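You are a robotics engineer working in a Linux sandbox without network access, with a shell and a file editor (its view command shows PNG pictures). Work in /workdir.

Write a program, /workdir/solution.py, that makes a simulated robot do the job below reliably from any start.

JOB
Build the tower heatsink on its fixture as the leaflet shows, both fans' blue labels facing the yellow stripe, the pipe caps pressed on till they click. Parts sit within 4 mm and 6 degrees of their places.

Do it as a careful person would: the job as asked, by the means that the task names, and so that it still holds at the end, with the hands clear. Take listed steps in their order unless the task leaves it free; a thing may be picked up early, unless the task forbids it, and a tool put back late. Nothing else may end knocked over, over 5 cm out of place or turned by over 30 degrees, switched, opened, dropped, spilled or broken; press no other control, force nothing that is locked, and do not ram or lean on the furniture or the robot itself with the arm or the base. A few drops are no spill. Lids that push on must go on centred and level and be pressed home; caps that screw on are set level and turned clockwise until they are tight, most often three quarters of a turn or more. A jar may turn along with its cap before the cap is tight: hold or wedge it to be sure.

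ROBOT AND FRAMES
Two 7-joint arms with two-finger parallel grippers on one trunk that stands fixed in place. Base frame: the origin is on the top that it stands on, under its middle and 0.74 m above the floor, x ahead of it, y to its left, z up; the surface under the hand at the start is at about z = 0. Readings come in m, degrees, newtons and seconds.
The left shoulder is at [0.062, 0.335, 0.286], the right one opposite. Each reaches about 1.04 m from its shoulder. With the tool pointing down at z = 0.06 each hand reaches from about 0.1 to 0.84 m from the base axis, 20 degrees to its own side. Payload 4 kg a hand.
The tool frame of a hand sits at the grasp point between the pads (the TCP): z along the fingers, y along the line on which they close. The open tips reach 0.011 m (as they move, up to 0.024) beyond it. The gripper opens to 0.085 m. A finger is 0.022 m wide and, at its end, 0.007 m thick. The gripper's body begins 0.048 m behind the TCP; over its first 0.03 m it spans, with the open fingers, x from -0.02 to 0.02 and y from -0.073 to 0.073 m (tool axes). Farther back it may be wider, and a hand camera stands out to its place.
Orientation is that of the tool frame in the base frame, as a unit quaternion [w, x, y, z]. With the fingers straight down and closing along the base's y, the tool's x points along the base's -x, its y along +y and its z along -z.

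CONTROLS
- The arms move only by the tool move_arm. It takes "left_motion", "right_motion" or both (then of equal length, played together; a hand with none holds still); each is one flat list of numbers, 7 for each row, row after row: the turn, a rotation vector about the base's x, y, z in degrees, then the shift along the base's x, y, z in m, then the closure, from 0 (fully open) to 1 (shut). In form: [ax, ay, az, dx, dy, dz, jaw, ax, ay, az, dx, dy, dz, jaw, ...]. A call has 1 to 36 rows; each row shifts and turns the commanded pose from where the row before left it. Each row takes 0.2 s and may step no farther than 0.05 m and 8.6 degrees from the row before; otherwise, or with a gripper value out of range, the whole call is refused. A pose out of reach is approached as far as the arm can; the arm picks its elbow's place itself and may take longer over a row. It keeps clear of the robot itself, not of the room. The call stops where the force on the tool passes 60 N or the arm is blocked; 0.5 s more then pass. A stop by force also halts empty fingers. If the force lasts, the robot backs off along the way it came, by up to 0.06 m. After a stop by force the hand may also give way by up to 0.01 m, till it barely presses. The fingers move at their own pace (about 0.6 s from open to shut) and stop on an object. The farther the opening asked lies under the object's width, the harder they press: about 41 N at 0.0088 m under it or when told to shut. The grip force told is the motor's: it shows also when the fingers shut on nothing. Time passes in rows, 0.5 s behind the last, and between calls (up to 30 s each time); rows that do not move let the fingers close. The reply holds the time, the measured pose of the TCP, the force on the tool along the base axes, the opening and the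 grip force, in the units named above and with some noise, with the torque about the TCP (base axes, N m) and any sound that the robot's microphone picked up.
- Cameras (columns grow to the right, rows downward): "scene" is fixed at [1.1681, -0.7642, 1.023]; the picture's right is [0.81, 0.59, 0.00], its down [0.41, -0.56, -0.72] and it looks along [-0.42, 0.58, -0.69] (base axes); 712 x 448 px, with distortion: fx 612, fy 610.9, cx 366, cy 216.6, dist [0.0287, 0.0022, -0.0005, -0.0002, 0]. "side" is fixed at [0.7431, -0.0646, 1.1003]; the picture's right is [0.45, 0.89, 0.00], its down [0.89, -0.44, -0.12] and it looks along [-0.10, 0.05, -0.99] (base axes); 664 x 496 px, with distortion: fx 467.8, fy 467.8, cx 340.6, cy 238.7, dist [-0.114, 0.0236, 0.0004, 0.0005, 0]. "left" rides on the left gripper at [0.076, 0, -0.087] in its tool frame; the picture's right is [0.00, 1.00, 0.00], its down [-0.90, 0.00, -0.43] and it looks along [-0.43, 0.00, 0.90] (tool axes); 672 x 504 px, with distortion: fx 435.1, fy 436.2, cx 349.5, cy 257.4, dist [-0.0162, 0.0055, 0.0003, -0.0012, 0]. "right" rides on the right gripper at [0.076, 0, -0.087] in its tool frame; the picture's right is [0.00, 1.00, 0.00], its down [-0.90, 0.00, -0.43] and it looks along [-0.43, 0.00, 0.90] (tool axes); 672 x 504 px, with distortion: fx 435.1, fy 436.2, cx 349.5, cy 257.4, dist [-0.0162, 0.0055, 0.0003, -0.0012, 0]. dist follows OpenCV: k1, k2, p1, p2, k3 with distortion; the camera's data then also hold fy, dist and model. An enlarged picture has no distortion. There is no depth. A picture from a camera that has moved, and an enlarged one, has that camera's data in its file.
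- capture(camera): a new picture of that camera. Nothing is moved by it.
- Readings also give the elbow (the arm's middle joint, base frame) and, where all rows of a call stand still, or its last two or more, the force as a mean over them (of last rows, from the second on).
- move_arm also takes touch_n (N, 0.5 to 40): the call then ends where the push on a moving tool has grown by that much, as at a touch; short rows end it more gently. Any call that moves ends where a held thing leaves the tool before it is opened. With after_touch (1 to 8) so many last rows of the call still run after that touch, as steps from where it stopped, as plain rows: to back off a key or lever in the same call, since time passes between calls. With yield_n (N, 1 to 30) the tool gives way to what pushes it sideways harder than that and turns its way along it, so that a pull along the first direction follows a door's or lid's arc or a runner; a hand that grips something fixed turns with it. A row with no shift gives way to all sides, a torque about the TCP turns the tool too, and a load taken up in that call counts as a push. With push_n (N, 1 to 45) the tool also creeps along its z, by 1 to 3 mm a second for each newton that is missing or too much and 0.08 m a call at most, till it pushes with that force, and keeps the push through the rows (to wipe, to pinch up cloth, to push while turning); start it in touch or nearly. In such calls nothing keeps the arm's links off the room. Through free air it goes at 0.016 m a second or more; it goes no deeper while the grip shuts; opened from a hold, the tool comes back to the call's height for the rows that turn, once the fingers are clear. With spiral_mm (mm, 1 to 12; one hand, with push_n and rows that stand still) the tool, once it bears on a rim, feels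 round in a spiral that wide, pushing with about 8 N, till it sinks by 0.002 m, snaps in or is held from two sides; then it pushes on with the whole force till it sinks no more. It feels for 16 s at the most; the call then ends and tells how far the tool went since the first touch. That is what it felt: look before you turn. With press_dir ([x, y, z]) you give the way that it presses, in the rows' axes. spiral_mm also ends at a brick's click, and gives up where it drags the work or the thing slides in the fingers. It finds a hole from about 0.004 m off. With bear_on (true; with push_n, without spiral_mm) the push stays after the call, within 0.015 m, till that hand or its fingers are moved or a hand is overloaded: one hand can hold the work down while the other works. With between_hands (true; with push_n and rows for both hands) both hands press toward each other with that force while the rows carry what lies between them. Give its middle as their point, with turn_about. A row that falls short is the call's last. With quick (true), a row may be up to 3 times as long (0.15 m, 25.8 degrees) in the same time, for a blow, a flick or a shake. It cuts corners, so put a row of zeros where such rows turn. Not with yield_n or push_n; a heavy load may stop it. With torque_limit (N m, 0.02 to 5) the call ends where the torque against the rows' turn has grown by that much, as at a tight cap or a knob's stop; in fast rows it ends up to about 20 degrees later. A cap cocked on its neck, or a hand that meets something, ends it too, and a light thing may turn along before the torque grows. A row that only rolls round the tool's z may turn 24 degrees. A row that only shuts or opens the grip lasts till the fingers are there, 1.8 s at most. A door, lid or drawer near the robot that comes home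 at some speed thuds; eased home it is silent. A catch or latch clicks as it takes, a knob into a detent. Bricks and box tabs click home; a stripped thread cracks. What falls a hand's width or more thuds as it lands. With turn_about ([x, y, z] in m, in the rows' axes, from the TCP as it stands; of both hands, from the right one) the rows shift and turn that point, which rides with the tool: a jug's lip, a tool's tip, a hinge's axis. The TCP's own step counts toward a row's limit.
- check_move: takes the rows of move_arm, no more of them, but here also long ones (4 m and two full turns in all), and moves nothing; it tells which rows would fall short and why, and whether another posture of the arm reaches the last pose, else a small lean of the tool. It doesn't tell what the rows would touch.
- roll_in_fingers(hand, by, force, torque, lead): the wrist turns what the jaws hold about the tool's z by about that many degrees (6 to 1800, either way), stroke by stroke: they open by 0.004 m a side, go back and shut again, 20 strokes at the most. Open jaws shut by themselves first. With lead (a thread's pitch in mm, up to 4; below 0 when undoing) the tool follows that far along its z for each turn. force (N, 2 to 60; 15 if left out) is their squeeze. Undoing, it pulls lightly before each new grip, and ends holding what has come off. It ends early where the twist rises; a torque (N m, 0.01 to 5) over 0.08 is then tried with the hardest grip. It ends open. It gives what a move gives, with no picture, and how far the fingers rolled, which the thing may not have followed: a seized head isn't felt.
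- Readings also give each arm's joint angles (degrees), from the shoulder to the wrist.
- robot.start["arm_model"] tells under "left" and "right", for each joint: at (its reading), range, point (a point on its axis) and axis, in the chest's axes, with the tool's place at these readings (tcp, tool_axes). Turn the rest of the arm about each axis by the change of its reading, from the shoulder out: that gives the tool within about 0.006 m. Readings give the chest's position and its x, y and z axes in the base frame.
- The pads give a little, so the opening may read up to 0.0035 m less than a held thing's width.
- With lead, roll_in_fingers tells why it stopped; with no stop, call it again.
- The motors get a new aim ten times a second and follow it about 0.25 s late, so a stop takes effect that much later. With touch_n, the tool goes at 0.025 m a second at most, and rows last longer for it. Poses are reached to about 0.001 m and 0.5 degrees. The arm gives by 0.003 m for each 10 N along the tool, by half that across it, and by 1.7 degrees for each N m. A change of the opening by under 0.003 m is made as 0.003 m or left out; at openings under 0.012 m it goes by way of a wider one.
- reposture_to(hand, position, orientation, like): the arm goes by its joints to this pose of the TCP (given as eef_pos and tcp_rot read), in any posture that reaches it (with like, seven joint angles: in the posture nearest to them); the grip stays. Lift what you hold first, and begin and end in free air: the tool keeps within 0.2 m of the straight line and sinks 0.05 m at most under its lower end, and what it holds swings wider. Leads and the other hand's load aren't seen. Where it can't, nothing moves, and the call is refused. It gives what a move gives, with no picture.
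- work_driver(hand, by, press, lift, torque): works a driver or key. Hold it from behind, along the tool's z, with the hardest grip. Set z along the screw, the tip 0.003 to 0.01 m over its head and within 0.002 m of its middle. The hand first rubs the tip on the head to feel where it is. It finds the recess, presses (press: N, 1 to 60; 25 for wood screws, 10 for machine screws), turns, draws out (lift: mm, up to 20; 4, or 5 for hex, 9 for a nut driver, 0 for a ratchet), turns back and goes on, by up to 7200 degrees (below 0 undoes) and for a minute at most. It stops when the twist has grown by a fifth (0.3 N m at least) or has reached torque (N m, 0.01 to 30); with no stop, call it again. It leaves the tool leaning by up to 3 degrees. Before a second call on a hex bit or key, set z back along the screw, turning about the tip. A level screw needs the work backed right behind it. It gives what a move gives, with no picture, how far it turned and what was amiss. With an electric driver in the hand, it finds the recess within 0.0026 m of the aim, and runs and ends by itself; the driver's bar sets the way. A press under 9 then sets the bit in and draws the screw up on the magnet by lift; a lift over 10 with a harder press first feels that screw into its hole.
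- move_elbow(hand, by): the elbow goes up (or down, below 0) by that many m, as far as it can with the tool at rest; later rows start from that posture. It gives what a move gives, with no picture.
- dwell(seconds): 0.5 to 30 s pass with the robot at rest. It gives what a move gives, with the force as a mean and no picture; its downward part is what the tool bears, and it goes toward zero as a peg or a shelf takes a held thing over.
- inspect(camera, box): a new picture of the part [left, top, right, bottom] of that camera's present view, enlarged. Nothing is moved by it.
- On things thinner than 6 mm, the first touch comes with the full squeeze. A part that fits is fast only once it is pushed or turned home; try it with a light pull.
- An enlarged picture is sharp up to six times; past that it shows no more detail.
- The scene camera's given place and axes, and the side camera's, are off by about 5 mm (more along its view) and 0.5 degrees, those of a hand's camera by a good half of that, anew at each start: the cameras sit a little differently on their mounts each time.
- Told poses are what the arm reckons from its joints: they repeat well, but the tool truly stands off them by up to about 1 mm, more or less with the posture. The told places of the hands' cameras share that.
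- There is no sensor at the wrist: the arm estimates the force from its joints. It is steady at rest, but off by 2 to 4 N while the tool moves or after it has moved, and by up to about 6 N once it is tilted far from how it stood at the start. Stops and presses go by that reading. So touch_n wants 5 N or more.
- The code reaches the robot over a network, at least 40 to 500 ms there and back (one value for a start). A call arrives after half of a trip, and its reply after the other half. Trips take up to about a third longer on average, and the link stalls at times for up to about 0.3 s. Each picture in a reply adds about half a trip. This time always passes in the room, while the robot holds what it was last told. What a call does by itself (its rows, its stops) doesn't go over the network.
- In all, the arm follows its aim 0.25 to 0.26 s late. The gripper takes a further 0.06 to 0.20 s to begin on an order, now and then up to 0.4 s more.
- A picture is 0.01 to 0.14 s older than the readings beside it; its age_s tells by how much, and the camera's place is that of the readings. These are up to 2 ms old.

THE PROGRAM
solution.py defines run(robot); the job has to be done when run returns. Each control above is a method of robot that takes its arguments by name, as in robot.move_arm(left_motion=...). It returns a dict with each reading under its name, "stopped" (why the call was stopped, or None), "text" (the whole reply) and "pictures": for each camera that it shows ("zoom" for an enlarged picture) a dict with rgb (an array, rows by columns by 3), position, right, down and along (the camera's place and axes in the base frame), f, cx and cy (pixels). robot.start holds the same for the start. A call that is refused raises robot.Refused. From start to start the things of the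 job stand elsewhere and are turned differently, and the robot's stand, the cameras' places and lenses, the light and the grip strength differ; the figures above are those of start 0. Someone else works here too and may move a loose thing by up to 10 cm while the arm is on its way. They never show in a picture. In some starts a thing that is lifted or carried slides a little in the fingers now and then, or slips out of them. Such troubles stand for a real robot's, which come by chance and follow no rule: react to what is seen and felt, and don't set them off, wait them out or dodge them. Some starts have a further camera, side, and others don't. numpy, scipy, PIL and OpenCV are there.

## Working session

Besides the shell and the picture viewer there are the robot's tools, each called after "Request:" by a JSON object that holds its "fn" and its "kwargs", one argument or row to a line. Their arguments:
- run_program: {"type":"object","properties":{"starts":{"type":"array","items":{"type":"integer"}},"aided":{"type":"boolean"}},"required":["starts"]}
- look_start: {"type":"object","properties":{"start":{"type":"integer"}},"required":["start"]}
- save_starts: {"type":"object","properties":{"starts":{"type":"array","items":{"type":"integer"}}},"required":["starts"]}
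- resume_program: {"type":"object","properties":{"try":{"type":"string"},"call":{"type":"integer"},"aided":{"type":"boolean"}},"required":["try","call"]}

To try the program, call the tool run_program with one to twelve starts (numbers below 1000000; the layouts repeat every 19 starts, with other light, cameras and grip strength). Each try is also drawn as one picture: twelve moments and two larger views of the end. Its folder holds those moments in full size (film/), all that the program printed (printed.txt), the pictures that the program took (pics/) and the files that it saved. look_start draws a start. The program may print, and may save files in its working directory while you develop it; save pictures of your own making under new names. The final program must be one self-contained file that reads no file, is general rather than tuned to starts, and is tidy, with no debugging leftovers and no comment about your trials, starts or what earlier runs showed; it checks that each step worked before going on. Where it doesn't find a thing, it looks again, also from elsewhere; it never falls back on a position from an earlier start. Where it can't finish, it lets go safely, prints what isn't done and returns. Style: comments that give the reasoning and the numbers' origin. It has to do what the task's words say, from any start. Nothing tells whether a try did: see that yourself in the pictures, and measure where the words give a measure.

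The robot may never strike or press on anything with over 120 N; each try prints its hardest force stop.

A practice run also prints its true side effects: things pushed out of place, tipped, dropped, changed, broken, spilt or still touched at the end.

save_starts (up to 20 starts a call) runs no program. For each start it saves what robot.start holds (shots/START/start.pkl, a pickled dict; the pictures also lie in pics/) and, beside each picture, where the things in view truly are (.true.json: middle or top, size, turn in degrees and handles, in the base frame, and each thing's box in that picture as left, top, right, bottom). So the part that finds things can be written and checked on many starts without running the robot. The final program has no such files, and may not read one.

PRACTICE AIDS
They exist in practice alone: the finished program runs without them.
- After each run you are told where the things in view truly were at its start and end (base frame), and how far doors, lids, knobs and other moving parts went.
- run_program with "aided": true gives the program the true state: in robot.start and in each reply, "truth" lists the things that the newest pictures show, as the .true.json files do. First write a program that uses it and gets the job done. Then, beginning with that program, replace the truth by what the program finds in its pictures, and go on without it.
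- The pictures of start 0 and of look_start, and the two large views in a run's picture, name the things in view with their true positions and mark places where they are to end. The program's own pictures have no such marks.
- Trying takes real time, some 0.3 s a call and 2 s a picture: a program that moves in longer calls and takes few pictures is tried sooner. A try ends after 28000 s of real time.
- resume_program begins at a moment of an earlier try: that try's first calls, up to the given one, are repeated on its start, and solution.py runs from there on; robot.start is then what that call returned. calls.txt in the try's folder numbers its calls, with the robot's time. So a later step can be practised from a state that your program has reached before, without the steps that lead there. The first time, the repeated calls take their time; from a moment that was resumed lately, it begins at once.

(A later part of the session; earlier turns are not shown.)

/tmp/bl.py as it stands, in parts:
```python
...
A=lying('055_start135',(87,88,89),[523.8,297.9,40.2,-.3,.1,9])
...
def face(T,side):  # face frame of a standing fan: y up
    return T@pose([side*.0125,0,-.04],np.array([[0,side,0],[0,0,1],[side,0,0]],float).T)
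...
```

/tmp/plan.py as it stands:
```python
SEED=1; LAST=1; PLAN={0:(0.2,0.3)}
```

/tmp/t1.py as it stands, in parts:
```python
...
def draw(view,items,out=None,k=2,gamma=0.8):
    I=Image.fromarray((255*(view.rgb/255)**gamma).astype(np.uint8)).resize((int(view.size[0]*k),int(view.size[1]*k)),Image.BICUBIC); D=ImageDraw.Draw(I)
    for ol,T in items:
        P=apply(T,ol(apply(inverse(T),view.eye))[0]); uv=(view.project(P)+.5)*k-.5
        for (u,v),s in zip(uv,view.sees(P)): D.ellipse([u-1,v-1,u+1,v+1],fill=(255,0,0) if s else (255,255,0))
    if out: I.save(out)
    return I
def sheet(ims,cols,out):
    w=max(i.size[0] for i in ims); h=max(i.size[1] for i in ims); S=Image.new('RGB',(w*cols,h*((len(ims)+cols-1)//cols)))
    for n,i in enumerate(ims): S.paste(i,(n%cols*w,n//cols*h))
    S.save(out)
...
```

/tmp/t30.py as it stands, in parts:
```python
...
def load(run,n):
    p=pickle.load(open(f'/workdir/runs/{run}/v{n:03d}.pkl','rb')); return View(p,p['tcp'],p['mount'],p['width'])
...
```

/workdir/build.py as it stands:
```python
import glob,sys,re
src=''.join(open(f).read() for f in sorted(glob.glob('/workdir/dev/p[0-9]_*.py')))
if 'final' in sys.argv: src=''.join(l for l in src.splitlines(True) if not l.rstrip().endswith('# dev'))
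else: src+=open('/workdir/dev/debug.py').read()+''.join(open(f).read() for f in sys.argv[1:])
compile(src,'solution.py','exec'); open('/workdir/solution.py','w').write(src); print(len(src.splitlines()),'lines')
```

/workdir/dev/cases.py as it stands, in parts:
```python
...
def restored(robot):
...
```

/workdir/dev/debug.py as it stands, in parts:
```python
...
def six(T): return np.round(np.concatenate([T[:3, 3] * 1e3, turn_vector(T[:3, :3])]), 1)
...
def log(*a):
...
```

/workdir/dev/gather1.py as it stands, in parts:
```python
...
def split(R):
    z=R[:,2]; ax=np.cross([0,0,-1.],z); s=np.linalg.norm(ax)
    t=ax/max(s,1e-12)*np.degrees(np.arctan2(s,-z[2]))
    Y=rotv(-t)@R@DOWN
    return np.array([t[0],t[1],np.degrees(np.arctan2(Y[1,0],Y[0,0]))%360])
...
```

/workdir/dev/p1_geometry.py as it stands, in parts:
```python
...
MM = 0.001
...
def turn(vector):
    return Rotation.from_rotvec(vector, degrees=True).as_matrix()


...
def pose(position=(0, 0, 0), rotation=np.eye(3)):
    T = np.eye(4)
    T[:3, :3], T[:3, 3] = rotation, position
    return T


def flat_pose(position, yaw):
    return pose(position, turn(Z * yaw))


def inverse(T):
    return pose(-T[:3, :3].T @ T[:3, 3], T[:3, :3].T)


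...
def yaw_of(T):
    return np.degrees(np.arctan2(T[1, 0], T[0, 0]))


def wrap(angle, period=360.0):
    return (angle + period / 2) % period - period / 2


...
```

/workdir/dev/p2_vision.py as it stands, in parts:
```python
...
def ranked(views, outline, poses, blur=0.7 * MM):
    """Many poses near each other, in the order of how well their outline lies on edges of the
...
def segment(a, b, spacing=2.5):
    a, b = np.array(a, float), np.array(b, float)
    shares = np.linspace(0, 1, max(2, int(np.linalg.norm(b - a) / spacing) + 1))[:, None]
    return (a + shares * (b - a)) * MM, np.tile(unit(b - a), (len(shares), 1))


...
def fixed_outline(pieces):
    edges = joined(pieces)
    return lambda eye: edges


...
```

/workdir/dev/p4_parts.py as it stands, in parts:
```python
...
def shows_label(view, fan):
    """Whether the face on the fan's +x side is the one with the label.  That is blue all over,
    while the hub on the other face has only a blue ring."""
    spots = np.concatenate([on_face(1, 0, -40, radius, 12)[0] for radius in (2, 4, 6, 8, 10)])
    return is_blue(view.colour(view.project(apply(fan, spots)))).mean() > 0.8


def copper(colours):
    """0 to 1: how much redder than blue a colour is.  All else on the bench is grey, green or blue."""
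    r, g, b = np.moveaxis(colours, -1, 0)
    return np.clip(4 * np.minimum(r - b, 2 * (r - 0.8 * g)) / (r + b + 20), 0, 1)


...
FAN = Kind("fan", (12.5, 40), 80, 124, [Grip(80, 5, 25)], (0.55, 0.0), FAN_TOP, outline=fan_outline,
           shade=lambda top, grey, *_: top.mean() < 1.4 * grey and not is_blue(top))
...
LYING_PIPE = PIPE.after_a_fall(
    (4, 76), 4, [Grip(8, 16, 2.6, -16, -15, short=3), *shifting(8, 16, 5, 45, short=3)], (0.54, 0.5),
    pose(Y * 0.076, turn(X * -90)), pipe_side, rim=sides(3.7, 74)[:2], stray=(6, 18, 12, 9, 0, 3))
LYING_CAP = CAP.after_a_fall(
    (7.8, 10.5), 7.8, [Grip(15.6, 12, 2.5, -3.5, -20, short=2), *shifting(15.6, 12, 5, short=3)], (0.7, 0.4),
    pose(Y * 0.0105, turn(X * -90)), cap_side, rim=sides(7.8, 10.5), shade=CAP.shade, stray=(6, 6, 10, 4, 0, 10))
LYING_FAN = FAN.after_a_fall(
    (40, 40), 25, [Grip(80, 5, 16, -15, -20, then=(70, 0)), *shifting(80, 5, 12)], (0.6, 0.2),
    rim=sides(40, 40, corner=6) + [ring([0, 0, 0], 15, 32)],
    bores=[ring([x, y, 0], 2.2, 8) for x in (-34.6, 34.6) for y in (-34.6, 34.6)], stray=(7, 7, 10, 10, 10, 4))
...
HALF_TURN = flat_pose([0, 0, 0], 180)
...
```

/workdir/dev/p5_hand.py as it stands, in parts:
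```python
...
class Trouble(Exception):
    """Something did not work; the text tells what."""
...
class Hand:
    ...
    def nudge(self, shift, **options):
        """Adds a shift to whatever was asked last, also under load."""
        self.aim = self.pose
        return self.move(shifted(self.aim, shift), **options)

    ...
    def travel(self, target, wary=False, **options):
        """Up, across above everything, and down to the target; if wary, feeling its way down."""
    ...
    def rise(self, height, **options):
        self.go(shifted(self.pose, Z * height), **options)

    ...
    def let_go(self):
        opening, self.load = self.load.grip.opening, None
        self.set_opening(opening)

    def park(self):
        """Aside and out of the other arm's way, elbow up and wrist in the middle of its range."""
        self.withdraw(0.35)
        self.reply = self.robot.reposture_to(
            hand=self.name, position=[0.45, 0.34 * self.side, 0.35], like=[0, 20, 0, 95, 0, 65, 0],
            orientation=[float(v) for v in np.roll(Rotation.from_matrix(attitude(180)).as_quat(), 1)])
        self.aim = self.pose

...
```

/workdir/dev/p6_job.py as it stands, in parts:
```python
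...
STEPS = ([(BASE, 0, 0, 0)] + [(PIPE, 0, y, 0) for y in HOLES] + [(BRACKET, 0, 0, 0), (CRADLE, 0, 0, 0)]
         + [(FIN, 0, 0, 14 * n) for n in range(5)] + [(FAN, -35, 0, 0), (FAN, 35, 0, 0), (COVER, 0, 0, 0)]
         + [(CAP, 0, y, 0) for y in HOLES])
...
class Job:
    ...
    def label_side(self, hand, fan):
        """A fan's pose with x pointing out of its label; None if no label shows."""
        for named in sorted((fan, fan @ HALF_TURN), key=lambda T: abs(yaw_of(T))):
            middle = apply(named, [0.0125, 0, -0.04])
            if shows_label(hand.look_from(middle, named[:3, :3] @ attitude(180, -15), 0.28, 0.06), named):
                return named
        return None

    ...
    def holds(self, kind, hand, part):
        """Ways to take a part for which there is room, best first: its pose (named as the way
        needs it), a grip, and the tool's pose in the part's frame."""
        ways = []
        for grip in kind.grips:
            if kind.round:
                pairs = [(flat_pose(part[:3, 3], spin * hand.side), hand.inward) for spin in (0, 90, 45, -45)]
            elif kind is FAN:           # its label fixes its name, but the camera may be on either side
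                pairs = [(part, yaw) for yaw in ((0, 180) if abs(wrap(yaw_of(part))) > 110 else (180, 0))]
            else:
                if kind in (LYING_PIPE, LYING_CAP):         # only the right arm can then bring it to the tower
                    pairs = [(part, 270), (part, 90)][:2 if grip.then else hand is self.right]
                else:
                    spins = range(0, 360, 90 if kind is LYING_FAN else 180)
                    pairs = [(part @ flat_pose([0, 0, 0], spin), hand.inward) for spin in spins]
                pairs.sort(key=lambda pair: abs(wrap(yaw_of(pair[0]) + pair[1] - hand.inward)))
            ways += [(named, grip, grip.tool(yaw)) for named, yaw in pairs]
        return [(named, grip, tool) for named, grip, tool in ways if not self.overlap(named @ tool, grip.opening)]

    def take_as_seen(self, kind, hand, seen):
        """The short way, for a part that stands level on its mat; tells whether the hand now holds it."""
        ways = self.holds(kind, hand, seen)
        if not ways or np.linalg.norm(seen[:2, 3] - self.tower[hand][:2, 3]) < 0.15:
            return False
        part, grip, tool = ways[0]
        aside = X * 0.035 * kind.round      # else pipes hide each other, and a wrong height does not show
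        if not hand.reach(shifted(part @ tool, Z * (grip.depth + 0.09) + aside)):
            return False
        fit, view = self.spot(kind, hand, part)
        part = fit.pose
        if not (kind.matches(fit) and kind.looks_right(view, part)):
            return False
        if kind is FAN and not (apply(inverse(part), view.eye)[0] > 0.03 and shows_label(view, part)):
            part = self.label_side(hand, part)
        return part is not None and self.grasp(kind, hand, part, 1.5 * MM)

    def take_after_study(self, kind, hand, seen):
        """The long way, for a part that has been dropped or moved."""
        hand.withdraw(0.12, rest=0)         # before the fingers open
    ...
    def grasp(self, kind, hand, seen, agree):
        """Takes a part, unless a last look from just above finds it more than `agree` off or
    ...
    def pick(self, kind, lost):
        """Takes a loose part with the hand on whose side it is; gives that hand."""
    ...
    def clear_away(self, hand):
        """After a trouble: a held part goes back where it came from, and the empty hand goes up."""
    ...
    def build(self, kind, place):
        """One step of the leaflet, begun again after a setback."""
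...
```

```bash
cd /workdir; sed -n 260,500p dev/p6_job.py; cat dev/debug.py; cat /tmp/bl.py; cat dev/inject.py; cat /tmp/t1.py
```

```text
    def close_on(self, kind, hand, part, grip, tool):
        held = inverse(hand.pose) @ part
        held[1, 3] = inverse(tool)[1, 3]        # the pads centre it
        hand.set_opening(0)
        if abs(hand.width - grip.width) > 4 * MM:
            hand.set_opening(grip.opening)
            raise Setback(f"the fingers did not close on the {kind.name}")
        if not grip.then:
            kind, held, part = kind.standing, held @ kind.upright, part @ kind.upright
        hand.load = Load(kind, grip, held, part)

    def lay_ready(self, hand):
        """Sets the held part down where there is room for its proper grip: on the bench between the
        fixture and the leaflet, but the thin bracket jutting out over the fixture's corner."""
        load, kind, (lean, spin) = hand.load, hand.load.kind, hand.load.grip.then
        rest = pose(rotation=turn(X * -lean * hand.side) @ attitude(hand.inward + spin * hand.side)) @ load.held
        corners = np.array([[x, y, z] for x in (-1, 1) for y in (-1, 1) for z in (-1, 0)]) * [*kind.half, kind.height]
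        corners = apply(rest, corners)
        if lean:
            load.hang = np.linalg.norm(corners, axis=1).max()
        rest = shifted(rest, -np.array([*corners.mean(0)[:2], corners[:, 2].min()]))
        spots = [[-0.146, aside * hand.side, -FIXTURE_TOP] for aside in (0, 0.04, 0.08)]
        places = [self.tower[hand] @ shifted(rest, spot) for spot in ([[-0.055, 0.062 * hand.side, 0]] if kind is BRACKET else spots)]
        self.set_down(hand, min(places, key=lambda place: self.overlap(place @ inverse(load.held), load.grip.opening)))

    def pick(self, kind, lost):
        """Takes a loose part with the hand on whose side it is; gives that hand."""
        home, other = (self.left, self.right) if kind in (FIN, FAN) else (self.right, self.left)
        for state, seen, sure in self.candidates(kind, home, other, lost):
            across = (seen[1, 3] - self.tower[home][1, 3]) * other.side
            hand = other if across > 0.1 else home
            self.use(hand)
            if (sure and self.take_as_seen(state, hand, seen)) or self.take_after_study(state, hand, seen):
                hand.go(shifted(hand.aim, Z * 0.03), step=6 * MM, rest=0)       # out of the rack, clear of neighbours
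                if hand.load.grip.then:
                    self.lay_ready(hand)
                    raise Setback(f"the {kind.name} had to be set down for a better grip")
                return hand
        raise Trouble(f"no loose {kind.name} was found that could be taken")

    def measure_load(self, hand, felt=False):
        """Measures how the part, which is about upright, sits in the fingers; tells whether that worked.
        It can slide along the pads and turn between them.  With a round part one picture cannot tell a
        slide down from one sideways: it is taken to be down, unless its height has been `felt`."""
        load, kind = hand.load, hand.load.kind
        expected = hand.pose @ load.held
        view = hand.look(expected[:3, 3] - Z * min(kind.height, 0.04) / 2, 1 if kind is PIPE else kind.half[1] + 0.018)
        pads = pose(apply(view.tool, Z * 0.012), attitude(to_angles(view.tool[:3, :3], 0)[2]))
        if kind.round:
            slack = [3, 1, 0, 0.7, 2, 0] if felt else [0.3, 1, 3, 0.7, 2, 0]
            spans = dict(ry=(6, 0.2) if kind is PIPE else (15, 3), **{"x" if felt else "z": (10, 0.4)})
            reaches, blur = (1.5, 0.8, 0.5), 0.4 * MM
        else:
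            slack, spans = [2, 1, 2, 2 if kind is CRADLE else 0.5, 2, 0.7], dict(x=(9, 1), z=(12, 1), ry=(12, 1))
            reaches, blur = (2.0, 1.0, 0.5), 0.7 * MM
        fit = Fit([view], kind.held_outline, view.tool @ load.held, slack, pads, reaches)
        if fit.support < 0.9 or fit.weakest < 0.7:
            guess = ranked([view], kind.held_outline, variations(fit.pose, pads, **spans), blur)[0]
            wide = Fit([view], kind.held_outline, guess, slack, pads, reaches[1:])
            fit = wide if wide.support > fit.support + 0.03 else fit
        log("held", kind.name, six(inverse(pads) @ fit.pose @ inverse(view.tool @ load.held) @ pads), quality(fit), view, kind, fit)  # dev
        if kind.matches(fit):
            load.held = inverse(view.tool) @ fit.pose
        return kind.matches(fit)

    # -------------------------------------------------------------- putting in

    def seat(self, kind, hand, place):
        return self.tower[hand] @ pose(place + Z * kind.seat)

    def put(self, hand, place):
        """Lowers the held part to its seat by touch and lets go."""
        load, kind = hand.load, hand.load.kind
        seat, ahead = self.seat(kind, hand, place), self.tower[hand][:3, 0]
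        # How high above its seat a part first meets something: the locators, the base's top, the
        # top of the fins, and for all else the pipes' tips.
        entry = {BASE: 0.008, PIPE: 0.020, FAN: 0.080}.get(kind, PIPE.seat - place[2] - kind.seat + kind.height)
        outward = ahead * np.sign(place[0]) * 2.5 * MM          # keeps a fan clear of the fins
        hover = shifted(seat, Z * (entry + 0.008) + outward)
        plain = ahead * -0.042 * (kind is PIPE)                 # a pipe's end shows badly over its bore
        tolerance = {PIPE: 0.007, CAP: 0.007, FIN: 0.005, COVER: 0.005}.get(kind, 0.0035)

        def above_seat():
            return (hand.pose @ load.held)[2, 3] - seat[2, 3]

        hand.travel(shifted(hover, plain) @ inverse(load.held))
        hand.clicks, felt = 0, False
        for _ in range(4):
            if not self.measure_load(hand, felt):
                hand.go(shifted(hand.aim, Z * 0.02 - ahead * 0.03), rest=2)       # before another background
                if not self.measure_load(hand, felt):
                    raise Setback(f"the {kind.name} could not be made out in the fingers")
            hand.settle(hover @ inverse(load.held))
            if kind is FAN:
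                touched = hand.lower(above_seat() - 0.016, 4 * MM)
                if not touched:
                    hand.settle(shifted(seat, Z * 0.016 + outward * 0.1) @ inverse(load.held))
                    touched = hand.lower(0.008, 1.2 * MM)
            else:
                touched = hand.lower(min(0.02, above_seat() - 0.002), 1.2 * MM)
            log("entry", touched, round(above_seat() / MM, 1), hand.reading("force"))  # dev
            if not touched and above_seat() > 0.005:
                touched = hand.lower(above_seat() - 0.003, 3 * MM)
            if not touched:
                touched = hand.lower(above_seat() + 0.006, 0.6 * MM, 6)
            log("seat", touched, round(above_seat() / MM, 1), hand.reading("force"), six(inverse(seat) @ hand.pose @ load.held))  # dev
            if kind is PIPE and abs(above_seat() - entry) < 0.012:      # it stands on the base's top
                load.held = load.held @ pose(Z * (entry - above_seat()))
                if felt:
                    hand.move(push_n=8, spiral_mm=4, press_dir=[0, 0, -1], rest=3)
                    log("spiral", round(above_seat() / MM, 1))  # dev
                felt = True
            if kind is FIN and 0.002 < above_seat() < 0.005:            # on the walls of the fans' pockets, 3 mm high
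                centred = hand.pose[:3, 3]
                hand.move(push_n=8, spiral_mm=2, press_dir=[0, 0, -1], rest=3)
                hand.nudge((centred - hand.pose[:3, 3]) * [0.7, 0.7, 0], rest=2)      # it drags the stack by its play
                log("spiral", round(above_seat() / MM, 1))  # dev
            if above_seat() < tolerance:
                return hand.let_go()
            hand.rise(max(0.002, entry + 0.008 - above_seat()), step=4 * MM)
            hand.go(shifted(hand.aim, plain), rest=2)
        raise Setback(f"the {kind.name} would not go down to its seat")

    def press(self, hand, seat):
        """Presses a cap with the shut fingertips, harder step by step, until it clicks.  It takes up
        to 45 N, and the arm gives 0.3 mm for each newton."""
        above = pose(seat[:3, 3] + Z * (tip_reach(0) + 0.01), attitude(hand.inward))
        hand.rise(0.03)
        for _ in range(3):
            hand.go(shifted(above, Z * 0.015), opening=0, rest=4)
            hand.settle(above)
            hand.lower(0.016, 1 * MM)
            log("on cap", round((hand.pose[2, 3] - tip_reach(0) - seat[2, 3]) / MM, 1), hand.clicks)  # dev
            start, rest = hand.pose[:3, 3], hand.reading("force")
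            for _ in range(12):
                push = hand.reading("force")[2] - rest[2]
                if push > (15 if hand.clicks else 50):
                    break
                drift = (hand.pose[:3, 3] - start) * [1, 1, 0]
                hand.nudge(-Z * min(0.003, (54 - push) * 0.3 * MM) - drift, step=1.5 * MM, rest=2)
                log("press", round((hand.pose[2, 3] - tip_reach(0) - seat[2, 3]) / MM, 1), hand.reading("force"), drift / MM, hand.clicks)  # dev
            hand.nudge(Z * 0.025, step=3 * MM)
            if hand.clicks:
                return
        raise Trouble("a pipe cap did not click")

    def is_seated(self, kind, hand, place):
        """Looks whether a part sits in its place, from a second side if the first leaves doubt."""
        seat = self.seat(kind, hand, place)
        point, radius = seat[:3, 3], max(kind.half[1], 0.03) + 0.015
        hand.withdraw(0.245, 0.05)
        hand.move(shifted(hand.aim, X * 0.03 * (kind in (PIPE, BRACKET))), opening=OPEN, rest=3)
        for side in (None, 180, hand.inward):
            view = hand.look(point, radius) if side is None else hand.look_from(point, attitude(side, 10), 0.28, radius)
            if kind.round:
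                fit = fit_near(kind, view, seat, 4, kind.rim_outline)
            else:
                guess = ranked([view], kind.rim_outline, variations(seat, seat, x=(3, 0.75), y=(3, 0.75)))[0]
                fit = Fit([view], kind.rim_outline, guess, [2, 2, 1.5, 1, 1, 2])
            off = inverse(seat) @ fit.pose
            log("seated", kind.name, six(off), quality(fit), view, kind, fit)  # dev
            if (fit.support > (0.68 if kind.round else 0.55) and np.linalg.norm(off[:3, 3]) < 0.004
                    and np.linalg.norm(turn_vector(off[:3, :3])) < 6 and kind.looks_right(view, fit.pose)):
                if kind is BASE:        # its locators leave it some play, and all else goes by the base
                    shift = inverse(seat) @ Fit([view], kind.outline, seat, [2, 2, 0, 0, 0, 2]).pose
                    self.tower = {h: T @ shift for h, T in self.tower.items()}
                return True
        return False

    # -------------------------------------------------------------- letting go and going on

    def set_down(self, hand, place):
        """Stands the held part on the bench, by touch."""
        hand.travel(shifted(place, Z * 0.035) @ inverse(hand.load.held), wary=True)
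        hand.lower(0.05, 2 * MM, 6)
        hand.let_go()
        hand.nudge(-0.04 * hand.pose[:3, 2], step=5 * MM)

    def clear_away(self, hand):
        """After a trouble: a held part goes back where it came from, and the empty hand goes up."""
        if hand.load:
            try:
                hand.rise(max(0.0, CROSSING + hand.load.hang - hand.pose[2, 3]), step=8 * MM)
                self.set_down(hand, hand.load.origin)
            except Setback as setback:
                print("While putting a part back,", setback)
                if hand.load:
                    hand.lower(0.3, 4 * MM)
                    hand.let_go()
        hand.withdraw(0.25, 0.02, step=0.015)
        hand.set_opening(OPEN)

    def build(self, kind, place):
        """One step of the leaflet, begun again after a setback."""
        lost = None
        for _ in range(8):
            try:
                hand = self.pick(kind, lost)
                self.put(hand, place)
            except Setback as setback:
                print("Setback:", setback)
                log("TROUBLE", setback, six(self.active.pose))  # dev
                hand = self.active
                lost = (hand.load.origin if hand.load else hand.pose)[:3, 3]
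                over_tower = np.linalg.norm(lost[:2] - self.tower[hand][:2, 3]) < 0.12 and not hand.load
                self.clear_away(hand)
                self.known[kind] = []
                if not (over_tower and self.is_seated(kind, hand, place)):      # it may have slid home
                    continue
            if kind is CAP:
                self.press(hand, self.seat(kind, hand, place))
            if not self.is_seated(kind, hand, place):
                raise Trouble(f"the {kind.name} is not seen in its place")
            return
        raise Trouble(f"the {kind.name} could not be put in")


def run(robot):
    job = Job(robot)
    try:
        job.prepare()
        for kind, *place in STEPS:
            log("----", kind.name, place, job.active.reply["time"], job)  # dev
            job.build(kind, np.array(place) * MM)
            job.done += 1
        print("The heatsink is built.")
    except (Trouble, robot.Refused) as trouble:
        log("FAILED", trouble)  # dev
        print(f"Not finished: {trouble}.  Not built in:", ", ".join(step[0].name for step in STEPS[job.done:]))
    if job.active:
        try:
            job.clear_away(job.active)
            job.active.park()
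        except (Trouble, robot.Refused) as trouble:
            print("The hand could not be parked:", trouble)


import pickle
from PIL import Image, ImageDraw
np.set_printoptions(suppress=True, precision=2, linewidth=200)
_N = [0]; _S = []
def six(T): return np.round(np.concatenate([T[:3, 3] * 1e3, turn_vector(T[:3, :3])]), 1)
def quality(f): return f"q {f.support:.2f}/{f.weakest:.2f}"
def log(*a):
    a = list(a)
    if a and isinstance(a[-1], Job):
        j = a.pop(); _S.append(dict(time=a[-1], mounts={h.name: h.mount.tolist() for h in j.tower}, tower={h.name: T.tolist() for h, T in j.tower.items()}, active=j.active.name))
        pickle.dump(_S, open("state.pkl", "wb"))
    if a and isinstance(a[-1], Fit):
        fit, kind, view = a.pop(), a.pop(), a.pop()
        I = Image.fromarray((255 * (view.rgb / 255) ** 0.8).astype(np.uint8)); D = ImageDraw.Draw(I)
        P = apply(fit.pose, fit.outline(apply(inverse(fit.pose), view.eye))[0])
        for (u, v), s in zip(view.project(P), view.sees(P)): D.rectangle([u - .5, v - .5, u + .5, v + .5], fill=(255, 0, 0) if s else (255, 255, 0))
        I.save(f"o{_N[0]:03d}_{a[0]}.jpg", quality=88); a.append(f"#{_N[0]}")
    with open("log.txt", "a") as f: print(*a, file=f)
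def log_move(h, options):
    r = h.reply
    extra = [l[:260] for l in r["text"].split("\n") if not l.startswith(("left_", "right_", "time", "chest", "left joints", "right joints"))]
    with open("log.txt", "a") as f:
        print("      mv", h.name[0], r["time"], h.reading("eef_pos") * 1e3, "d", np.round((h.pose[:3, 3] - h.aim[:3, 3]) * 1e3, 1), "F", h.reading("force"), "w", round(h.width * 1e3, 1),
              "q", np.round(h.reading("joint angles")).astype(int), options or "", extra or "", file=f)
def log_picture(h, p):
    _N[0] += 1
    pickle.dump(dict(p, tcp=h.pose[:3, 3], mount=h.mount, width=h.width), open(f"v{_N[0]:03d}.pkl", "wb"))
exec(open('/tmp/t1.py').read())
def rect(v,F,depth,n=400,half=42):
    # F: face frame (origin face centre, z out of the face)
    g=np.linspace(-half,half,n); xs,ys=np.meshgrid(g,-g)
    P=np.stack([xs,ys,np.full_like(xs,-depth)],-1)*MM
    c=v.colour_at(F,P); return Image.fromarray((255*(c/255)**0.7).clip(0,255).astype(np.uint8))
def lying(run,ns,s):
    vs=[V(f'runs/{run}/v{n:03d}.pkl') for n in ns]; T=pose(np.array(s[:3])*MM,turn(s[3:]))
    return vs,T
A=lying('055_start135',(87,88,89),[523.8,297.9,40.2,-.3,.1,9])
B=lying('047_start130',(85,86,87),[522.9,133.6,31.3,-.1,.1,2.8])
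def face(T,side):  # face frame of a standing fan: y up
    return T@pose([side*.0125,0,-.04],np.array([[0,side,0],[0,0,1],[side,0,0]],float).T)
if __name__=='__main__':
    ims=[]
    for vs,T in (A,B):
        ims+=[rect(v,T,3) for v in vs]
        ims.append(Image.fromarray(np.mean([np.asarray(i) for i in ims[-3:]],0).astype(np.uint8)))
    v=V('runs/047_start130/v107.pkl'); T=pose(np.array([569.7,299.7,86.1])*MM); ims.append(rect(v,face(T,1),3))
    v=V('runs/047_start130/v101.pkl'); T=flat_pose(np.array([352.9,-49.4,80])*MM,-90); ims.append(rect(v,face(T,-1),3))
    v=V('runs/047_start130/v102.pkl'); ims.append(rect(v,face(T,1),3))
    sheet(ims,4,'/tmp/m.png')

def drop(job, hand, place, share):
    load, kind = hand.load, hand.load.kind
    target = shifted(job.seat(kind, hand, place), Z * 0.1) @ inverse(load.held)
    level = CROSSING + load.hang
    here = hand.pose
    a, b = shifted(here, Z * (level - here[2, 3])), shifted(target, Z * (level - target[2, 3]))
    rows = hand._rows(here, a, None) + hand._rows(a, b, None)
    k = int(share * len(rows))
    rows = rows[:k + 4][:36]
    jaw = 1 - min(OPEN, load.grip.width + 0.012) / OPEN
    motion = [float(v) for i, row in enumerate(rows) for v in (*row, 1.0 if i < k else jaw)]
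    hand.reply = hand.robot.move_arm(**{f"{hand.name}_motion": motion})
    hand.load = None; hand.aim = hand.pose
    log("DROP", kind.name, round(share, 2), "from", six(load.origin)[:3], "at", six(hand.pose)[:3], hand.reply["text"].partition("heard:")[2][:20])
    raise Setback("dropped on purpose")

def run(robot):
    job = Job(robot); job.prepare()
    rng = np.random.default_rng(int(abs(robot.start["left_eef_pos"][0]) * 1e4) + SEED)
    plan = {k: rng.uniform(*PLAN[k]) for k in PLAN}
    put = Job.put
    def put2(self, hand, place):
        if self.done in plan:
            drop(self, hand, place, plan.pop(self.done))
        put(self, hand, place)
    Job.put = put2
    for kind, *place in STEPS[:LAST]:
        log("----", kind.name, place, job.active.reply["time"], job)
        try:
            job.build(kind, np.array(place) * MM)
        except Trouble as t:
            log("FAILED", t); print("FAILED", job.done, t); job.clear_away(job.active)
        job.done += 1
    job.clear_away(job.active); job.active.park()
import pickle,sys,time,glob,os
exec(''.join(open(f).read() for f in sorted(glob.glob('/workdir/dev/p[1-4]_*.py'))))
from PIL import Image, ImageDraw
np.set_printoptions(suppress=True,precision=2,linewidth=160)
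def V(f,mount=np.eye(4),w=OPEN):
    p=pickle.load(open(f,'rb'))
    if 'tcp' in p: return View(p,p['tcp'],p['mount'],p['width'])
    v=View(p,np.zeros(3),np.eye(4),w); return View(p,p['position']-v.eye,mount,w)
def draw(view,items,out=None,k=2,gamma=0.8):
    I=Image.fromarray((255*(view.rgb/255)**gamma).astype(np.uint8)).resize((int(view.size[0]*k),int(view.size[1]*k)),Image.BICUBIC); D=ImageDraw.Draw(I)
    for ol,T in items:
        P=apply(T,ol(apply(inverse(T),view.eye))[0]); uv=(view.project(P)+.5)*k-.5
        for (u,v),s in zip(uv,view.sees(P)): D.ellipse([u-1,v-1,u+1,v+1],fill=(255,0,0) if s else (255,255,0))
    if out: I.save(out)
    return I
def sheet(ims,cols,out):
    w=max(i.size[0] for i in ims); h=max(i.size[1] for i in ims); S=Image.new('RGB',(w*cols,h*((len(ims)+cols-1)//cols)))
    for n,i in enumerate(ims): S.paste(i,(n%cols*w,n//cols*h))
    S.save(out)
def P6(T): return np.concatenate([T[:3,3]*1e3,turn_vector(T[:3,:3])])
STARTS=[16,1,3,8,12,15]
LOG=[]
def log(*a): LOG.append(a)
six=lambda T: np.round(P6(T),1)
quality=lambda f: f"{f.support:.2f}/{f.weakest:.2f}"
```

```bash
cd /workdir; cp -r dev old/dev_pre_fantop; cat /tmp/ed.py; cat > /tmp/e1.py <<'EOF'
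exec(open('/tmp/ed.py').read())
sub(P, '''def copper(colours):''', '''def blades(*bearings):
    """The near edges of a lying fan's seven blades, with y toward its top.  They lie 4.7 mm under its face."""
    edge = [turn(Z * bearing) @ [radius, 0, -4.7] for bearing, radius in zip(bearings, (17, 25, 33))]
    return fixed_outline([segment(R @ a, R @ b, 1.5) for R in turn(np.outer(range(7), Z) * 360 / 7)
                          for a, b in zip(edge, edge[1:])])


def top_side(views, fan):
    """A lying fan's pose with y toward its top.  Its frame is square, but the blades tell the sides apart."""
    upright = pose([0, 0.04, -0.0125], np.array([Z, X, Y]).T)
    label_up = np.mean([shows_label(view, fan @ upright) for view in views]) >= 0.5
    spins = np.array([fan @ flat_pose([0, 0, 0], spin) for spin in range(0, 360, 90)])
    return ranked(views, blades(19.6, 9.2, -4.8) if label_up else blades(150, 159.4, 173), spins)[0]


def copper(colours):''')
sub(J, '''            else:
                if kind in (LYING_PIPE, LYING_CAP):         # only the right arm can then bring it to the tower
                    pairs = [(part, 270), (part, 90)][:2 if grip.then else hand is self.right]
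                else:
                    spins = range(0, 360, 90 if kind is LYING_FAN else 180)
                    pairs = [(part @ flat_pose([0, 0, 0], spin), hand.inward) for spin in spins]
''', '''            elif kind is LYING_FAN:     # the camera's side will be up; shifting it turns that side inward
                pairs = [(part, yaw) for yaw in ((270,) if grip.lean else (270, 0, 180, 90))]
            else:
                if kind in (LYING_PIPE, LYING_CAP):         # only the right arm can then bring it to the tower
                    pairs = [(part, 270), (part, 90)][:2 if grip.then else hand is self.right]
                else:
                    pairs = [(part, hand.inward), (part @ HALF_TURN, hand.inward)]
''')
sub(J, '''            part = self.label_side(hand, part)
        if part is None or not self.grasp(kind, hand, part, 4 * MM):''', '''            part = self.label_side(hand, part)
        if kind is LYING_FAN and part is not None:
            part = top_side(views, part)
            log("top side", six(part))  # dev
        if part is None or not self.grasp(kind, hand, part, 4 * MM):''')
EOF
python3 /tmp/e1.py; cat > /tmp/t2.py <<'EOF'
exec(open('/tmp/bl.py').read().split("if __name__")[0])
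ims=[]
for vs,T in (A,B):
    for k in range(4):
        for sub in (vs, vs[:1], vs[1:2], vs[2:]):
            R=top_side(sub,T@flat_pose([0,0,0],90*k)); print(round(wrap(yaw_of(inverse(T)@R))),end=' ')
    print([shows_label(v,R@pose([0, 0.04, -0.0125], np.array([Z, X, Y]).T)) for v in vs])
    ims.append(draw(vs[0],[(blades(19.6, 9.2, -4.8) if vs is A[0] else blades(150, 159.4, 173),R)],k=1))
sheet(ims,2,'/tmp/m.png')
EOF
python3 /tmp/t2.py
```

```text
def sub(f,a,b):
    s=open(f).read(); assert s.count(a)==1,(f,a,s.count(a)); open(f,'w').write(s.replace(a,b))
def between(f,a,b,new):
    s=open(f).read(); i=s.index(a); j=s.index(b,i); open(f,'w').write(s[:i]+new+s[j:])
J='/workdir/dev/p6_job.py'; H='/workdir/dev/p5_hand.py'; P='/workdir/dev/p4_parts.py'; G='/workdir/dev/p1_geometry.py'; W='/workdir/dev/p2_vision.py'
90 90 90 90 90 90 90 90 90 90 90 90 90 90 90 90 [np.True_, np.True_, np.True_]
0 0 0 0 0 0 0 0 0 0 0 0 0 0 0 0 [np.False_, np.False_, np.False_]
```

View /tmp/m.png

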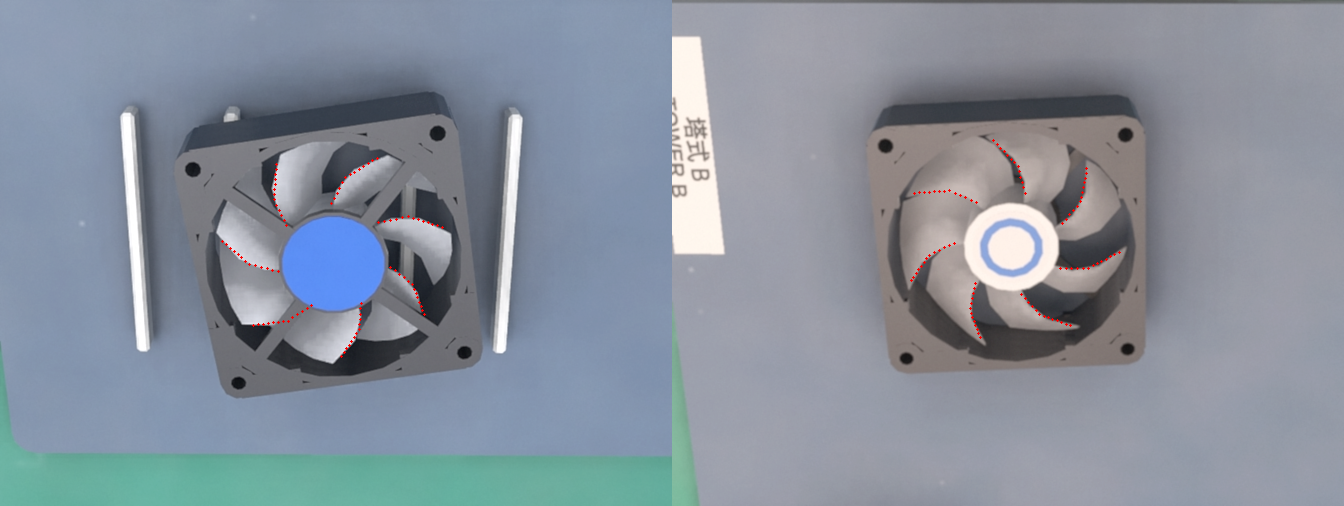

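```bash
cd /workdir; cat /tmp/mkcase.py; cat /tmp/calls.py; cat dev/cases.py | cut -c1-300; cat /tmp/under.py; cat dev/drops.py dev/flip.py; grep -v "      mv" runs/055_start135/log.txt | grep -n -A25 -- "---- fan" | cut -c1-200 | head -70
```

```text
import pickle,sys
C=[]
for a in sys.argv[1:]:
    run,call=a.split(':'); d=f'/workdir/runs/{run}/'
    t=[float(l.split()[1]) for l in open(d+'calls.txt') if l.split() and l.split()[0]==call][0]
    S=pickle.load(open(d+'state.pkl','rb')); k=max(i for i,s in enumerate(S) if s['time']<=t+0.01)
    C.append(dict(S[k],time=t,done=k)); print(a,t,'step',k)
open('/workdir/dev/cases.py','w').write('\nCASES = '+repr(C)+'''
def restored(robot):
    job = Job(robot)
    c = min(CASES, key=lambda c: abs(c["time"] - robot.start["time"]))
    for h in (job.left, job.right):
        h.mount = np.array(c["mounts"][h.name]); job.tower[h] = np.array(c["tower"][h.name])
    if any(n not in robot.start.get("pictures", {}) for n in ("left", "right")):
        robot.start["pictures"] = {n: robot.capture(camera=n)["pictures"][n] for n in ("left", "right")}
    job.done = c["done"]
    job.active = min((job.left, job.right), key=lambda h: -np.linalg.norm(h.pose[:3, 3] - [0.45, 0.34 * h.side, 0.35]))
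    return job
''')
import pickle,sys
for a in sys.argv[1:]:
    run,k=a.split(':'); d=f'/workdir/runs/{run}/'
    t=pickle.load(open(d+'state.pkl','rb'))[int(k)]['time']
    print(f"{run}:"+[l.split()[0] for l in open(d+'calls.txt') if l.split() and l.split()[0].isdigit() and abs(float(l.split()[1])-t)<0.06][-1])

CASES = [{'time': 1024.8, 'mounts': {'left': [[0.9999836347207672, -0.0007109837059201647, -0.005676688542908384, 0.0006684452528807065], [0.00070721177923288, 0.999999527855393, -0.0006664386622253974, -0.0010818490780935726], [0.005677159689720341, 0.0006624131347660175, 0.9999836653999387, -0.005
def restored(robot):
    job = Job(robot)
    c = min(CASES, key=lambda c: abs(c["time"] - robot.start["time"]))
    for h in (job.left, job.right):
        h.mount = np.array(c["mounts"][h.name]); job.tower[h] = np.array(c["tower"][h.name])
    if any(n not in robot.start.get("pictures", {}) for n in ("left", "right")):
        robot.start["pictures"] = {n: robot.capture(camera=n)["pictures"][n] for n in ("left", "right")}
    job.done = c["done"]
    job.active = min((job.left, job.right), key=lambda h: -np.linalg.norm(h.pose[:3, 3] - [0.45, 0.34 * h.side, 0.35]))
    return job

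def run(robot):
    job = restored(robot)
    t = robot.capture(camera="scene").get("truth"); t = t["things"] if isinstance(t, dict) else t
    for x in t:
        if "fan" in x["name"] or "fin" in x["name"]: print(x)
    if job.done != 7: return
    hand = job.pick(FIN, None)
    hand.rise(0.22)
    centre = np.array([0.5, 0.02, 0.3])
    for angle in (-50,):
        part = pose(centre, turn(X * angle))
        hand.go(part @ inverse(hand.load.held), rest=3)
        r = job.right
        for R in (turn(X * 100) @ attitude(90), turn(X * 120) @ attitude(90)):
            r.move(facing(centre, R, 0.3), rest=3)
            r.look(centre, 0.07)

def drop(job, hand, place, share):
    load, kind = hand.load, hand.load.kind
    target = shifted(job.seat(kind, hand, place), Z * 0.1) @ inverse(load.held)
    level = CROSSING + load.hang
    here = hand.pose
    a, b = shifted(here, Z * (level - here[2, 3])), shifted(target, Z * (level - target[2, 3]))
    rows = hand._rows(here, a, None) + hand._rows(a, b, None)
    k = int(share * len(rows))
    rows = rows[:k + 4][:36]
    jaw = 1 - min(OPEN, load.grip.width + 0.012) / OPEN
    motion = [float(v) for i, row in enumerate(rows) for v in (*row, 1.0 if i < k else jaw)]
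    hand.reply = hand.robot.move_arm(**{f"{hand.name}_motion": motion})
    hand.load = None; hand.aim = hand.pose
    log("DROP", kind.name, round(share, 2), "from", six(load.origin)[:3], "at", six(hand.pose)[:3], hand.reply["text"].partition("heard:")[2][:20])
    hand.move(shifted(hand.pose, Z * 0.05), opening=OPEN, rest=8)
def truth(job, hand):
    r = hand.robot.capture(camera=hand.name)
    return r.get("truth", [])
def run(robot):
    job = Job(robot); job.prepare()
    rng = np.random.default_rng(int(abs(robot.start["left_eef_pos"][0]) * 1e4))
    for kinds in ((PIPE, PIPE, CAP, CAP, CAP, CAP, BRACKET, COVER), (FAN, FAN, FIN, FIN)):
        for kind in kinds:
            try:
                hand = job.pick(kind)
                drop(job, hand, np.zeros(3), rng.uniform(0.05, 0.85))
            except Trouble as t:
                log("TROUBLE", t); job.clear_away(job.active)
        hand = job.active
        for ahead, aside in ((0, 0.29), (0.05, 0.1)):
            point = job.tower[hand][:3, 3] * [1, 1, 0] + [ahead, aside * hand.side, 0]
            hand.look_from(point, FROM_ABOVE, 0.45)
            log("SURVEY", _N[0], [(t["name"], t["centre"], t["yaw"], t["tilt"]) for t in truth(job, hand)])
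    job.active.park()

LOST = []
_pick = Job.pick
Job.pick = lambda self, kind, lost: _pick(self, kind, LOST.pop() if LOST else lost)
def upset(job, kind, grip):
    grips, kind.grips = kind.grips, [grip]
    lay = Job.lay_ready
    def lay2(self, hand):
        hand.load.kind = copy.copy(kind); lay(self, hand)
    Job.lay_ready = lay2
    down = Job.set_down
    def down2(self, hand, place):
        hand.travel(shifted(place, Z * 0.03 + Y * 0.08) @ inverse(hand.load.held), wary=True); hand.let_go(); hand.nudge(Z * 0.05)
    if grip.then[1] == 90: Job.set_down = down2
    try:
        job.pick(kind, None)
    except Setback as s:
        log("DROP upset", kind.name, s); LOST.append(job.active.pose[:3, 3]); job.clear_away(job.active); job.known[kind] = []
    kind.grips, Job.lay_ready, Job.set_down = grips, lay, down

def run(robot):
    job = Job(robot); job.prepare()
    odd = int(abs(robot.start["left_eef_pos"][0]) * 1e4) % 2
    for kind, *place in STEPS[:1]:
        log("----", kind.name, place, job.active.reply["time"], job)
        try:
            if kind is BASE:
                upset(job, BASE, Grip(38, 14, 10, then=(72, 90)) if odd else Grip(38, 12, 8, 22, 55, then=FLIP))
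            if kind is BRACKET:
                upset(job, BRACKET, Grip(38, 14, 2, 44, 55, then=FLIP))
            job.build(kind, np.array(place) * MM)
        except Trouble as t:
            log("FAILED", t); print("FAILED", job.done, t); break
        job.done += 1
    job.clear_away(job.active); job.active.park()
58:---- fan cradle [0, 0, 0] 421.7
59-survey fan cradle [52. 52.] [ 391.1 -238.7   33.1    0.    -0.     0.4] q 0.90/0.94
60-survey fan cradle [52. 52.] [ 390.9 -216.6   32.9    0.    -0.     0.3] q 0.74/0.16
61-survey fan cradle [52. 52.] [ 391.  -194.7   33.     0.     0.    -0.2] q 0.70/0.23
62-survey fan cradle [52. 52.] [ 391.1 -260.6   32.8   -0.    -0.     0.5] q 0.61/0.12
63-close fan cradle [ 392.2 -239.6   33.7    0.     0.     0.3] q 0.99/0.98 #48
64-close fan cradle [ 392.6 -239.6   34.     0.1    0.1    0.3] q 0.98/0.94 #49
65-held fan cradle [ 0.1 -0.   0.3  0.2  0.2 -0.1] q 1.00/1.00 #50
66-entry False 116.1 [-0.5 -0.5 -2.1]
67-seat True -0.7 [-1.6 -0.9 -1. ] [ 0.4  0.2 -0.7 -0.   0.4  0.2]
68-seated fan cradle [-0.4 -0.2 -1.1  0.   0.1  0.2] q 0.93/0.88 #51
69----- fin pack [0, 0, 0] 478.6
70-survey fin pack [22. 52.] [385.8 300.5  20.3  -0.   -0.    0. ] q 1.00/1.00
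71-survey fin pack [22. 52.] [359.4 140.5  19.4   0.   -0.1   0.1] q 1.00/1.00
72-survey fin pack [22. 52.] [507.6 140.4  19.2   0.1  -0.   -0.1] q 0.96/1.00
73-survey fin pack [22. 52.] [433.6 140.5  19.9  -0.   -0.    0. ] q 0.88/1.00
74-close fin pack [385.1 300.7  20.    0.   -0.    0. ] q 1.00/1.00 #53
75-close fin pack [384.8 300.7  20.   -0.   -0.    0. ] q 1.00/1.00 #54
76-held fin pack [ 0.  -0.1  0.2  0.  -0.1  0. ] q 1.00/1.00 #55
77-entry False 89.8 [ 0.1 -1.2 -0.8]
78-seat True 3.3 [-1.5  0.2  0.2] [ 1.  -0.6  3.3  0.1 -0.1  0. ]
79-spiral 2.6
80-seated fin pack [-1.1 -0.8  1.2 -0.  -0.1 -0.9] q 0.84/0.82 #56
81----- fin pack [0, 0, 14] 556.4
82-close fin pack [359.4 140.4  20.    0.   -0.1   0. ] q 1.00/1.00 #57
83-close fin pack [359.1 140.6  19.7  -0.   -0.1   0. ] q 1.00/1.00 #58
--
120:---- fan [-35, 0, 0] 786.6
121-survey fan [12.5 40. ] [485.8 300.6  85.1  -0.   -0.    0.1] q 0.94/0.89
122-survey fan [12.5 40. ] [570.9 300.4  85.4  -0.   -0.   -0. ] q 0.76/0.50
123-survey fan [12.5 40. ] [631.5 158.5  86.1   0.   -0.    0. ] q 0.32/0.00
124-survey fan [12.5 40. ] [500.5  56.2  85.9   0.   -0.   90. ] q 0.27/0.00
125-close fan [485.1 300.2  85.1  -0.   -0.   -0. ] q 0.94/0.91 #78
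126-close fan [485.  300.2  85.3   0.   -0.   -0. ] q 0.95/1.00 #79
127-held fan [ 0.   0.1  5.4  0.1  0.  -0.1] q 0.86/0.89 #80
128-entry False 8.0 [-0.8 -0.1 -0.5]
129-seat True -0.2 [ 0.3 -0.6  0.1] [ 0.1 -0.3 -0.2  0.1  0.1  0.1]
130-seated fan [ 0.9 -0.4 -0.3  0.   0.   0.3] q 0.75/1.00 #81
131:---- fan [35, 0, 0] 834.9
132-close fan [570.  300.3  85.2  -0.   -0.   -0.1] q 0.93/0.94 #82
133-close fan [569.8 300.3  85.5   0.    0.   -0. ] q 0.95/1.00 #83
134-TROUBLE the fan slipped out of the fingers [ 567.5  300.6  226.4 -179.9    0.2   -0. ]
135-survey fan [12.5 40. ] [520.3  61.   86.1  -0.   -0.   89.5] q 0.30/0.00
136-survey fan [12.5 40. ] [640.3 199.6  85.9   0.    0.    0.4] q 0.28/0.00
137-survey fan [12.5 40. ] [644.1 289.6  85.9   0.   -0.    0. ] q 0.27/0.00
138-survey fan [12.5 40. ] [644.1 289.6  85.9   0.   -0.    0. ] q 0.27/0.00
139-survey fan [40. 40.] [523.1 298.3  31.1  -0.    0.    8.9] q 0.76/0.50
140-survey fan [40. 40.] [549.4 295.9  31.1   0.    0.    4.1] q 0.46/0.32
141-survey fan [40. 40.] [632.1 491.8  31.   -0.    0.    0. ] q 0.29/0.00
142-survey fan [40. 40.] [589.5 119.1  30.9  -0.   -0.    0.1] q 0.27/0.00
143-survey fan [40. 40.] [532.5   6.8  43.1   0.   -0.   -0.7] q 0.30/0.00
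144-survey fan [12.5 40. ] [468.4  38.7  98.1   0.    0.   -1. ] q 0.47/0.09
145-survey fan [12.5 40. ] [502.   46.2  98.1   0.    0.  111.3] q 0.22/0.00
146-sift fan [40. 40.] [523.1 298.3  31.1  -0.    0.    8.9] [523.8 298.2  40.6   0.1   0.    9. ] q 0.94/0.88 #85
147-sift fan [12.5 40. ] [468.4  38.7  98.1   0.    0.   -1. ] [467.9  38.3 104.5 -31.6   6.8  -2.6] q 0.46/0.08 #86
148-askew fan True [523.1 298.3  31.1  -0.    0.    8.9] 3 [523.8 297.9  40.2  -0.3   0.1   9. ] q 0.91/0.82 #89
149-close fan [523.8 297.8  40.6  -0.1   0.    9. ] q 0.88/0.75 #90
150-TROUBLE the fan had to be set down for a better grip [355.4 -32.5  62.8  83.5 -84.   58.5]
151-survey fan [12.5 40. ] [355.3 -50.7  85.9   0.    0.   88.5] q 0.63/0.74
152-survey fan [12.5 40. ] [430.4 -50.8  86.2   0.   -0.    0.1] q 0.57/0.40
153-survey fan [12.5 40. ] [ 459.7 -126.8   86.2   -0.    -0.    89.6] q 0.44/0.00
154-survey fan [12.5 40. ] [359.8 -75.3  86.   -0.    0.   89.6] q 0.33/0.00
155-askew fan False [355.3 -50.7  85.9   0.    0.   88.5] 3 [355.3 -51.4  79.2  -0.1   0.1  89.9] q 0.84/0.84 #94
156-close fan [355.4 -51.9  79.1   0.    0.1  89.9] q 0.95/0.91 #96
```

```bash
cd /workdir; python3 /tmp/mkcase.py 055_start135:366; cat > /tmp/top.py <<'EOF'

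def fans(robot):
    t = robot.capture(camera="scene").get("truth"); t = t["things"] if isinstance(t, dict) else t
    return [(x["name"], x.get("centre"), x.get("yaw"), x.get("tilt")) for x in t if x["name"].startswith("fan") and "cradle" not in x["name"]]

def get(job, lost):
    for _ in range(8):
        try:
            return job.pick(FAN, lost)
        except Setback as s:
            log("TROUBLE", s, six(job.active.pose)); hand = job.active
            lost = (hand.load.origin if hand.load else hand.pose)[:3, 3]
            job.clear_away(hand); job.known[FAN] = []
    raise Trouble("gave up")

def run(robot):
    job = restored(robot)
    lost = None
    for yaw, tip, spot in TOPPLE:
        for _ in range(3):
            try:
                hand = get(job, lost)
                hand.rise(0.15)
                break
            except Setback as s:
                log("TROUBLE", s); lost = job.active.pose[:3, 3]; job.clear_away(job.active)
        print("holding", round(hand.reply["time"]), fans(robot))
        part = pose([*spot, 0.085], turn(Z * yaw) @ turn(Y * tip))
        log("DROP topple", yaw, tip)
        try:
            hand.travel(part @ inverse(hand.load.held), wary=True); hand.let_go(); hand.nudge(-0.04 * hand.pose[:3, 2])
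        except Setback as s:
            log("TROUBLE", s); hand.load = None
        lost = hand.pose[:3, 3]; job.clear_away(hand)
        print("toppled", yaw, tip, fans(robot))
    job.build(FAN, np.array(STEPS[job.done][1:]) * MM)
    job.clear_away(job.active); job.active.park()
    print("end", fans(robot))
EOF
echo 'TOPPLE=[(0,35,(0.42,0.18)),(90,35,(0.45,0.17)),(-90,35,(0.42,0.2)),(0,-35,(0.45,0.17)),(45,-35,(0.55,0.16)),(-60,-35,(0.5,0.15)),(100,-35,(0.4,0.2))]' > /tmp/plan.py; python3 build.py dev/cases.py /tmp/plan.py /tmp/top.py
```

```text
055_start135:366 834.9 step 13
1607 lines
```

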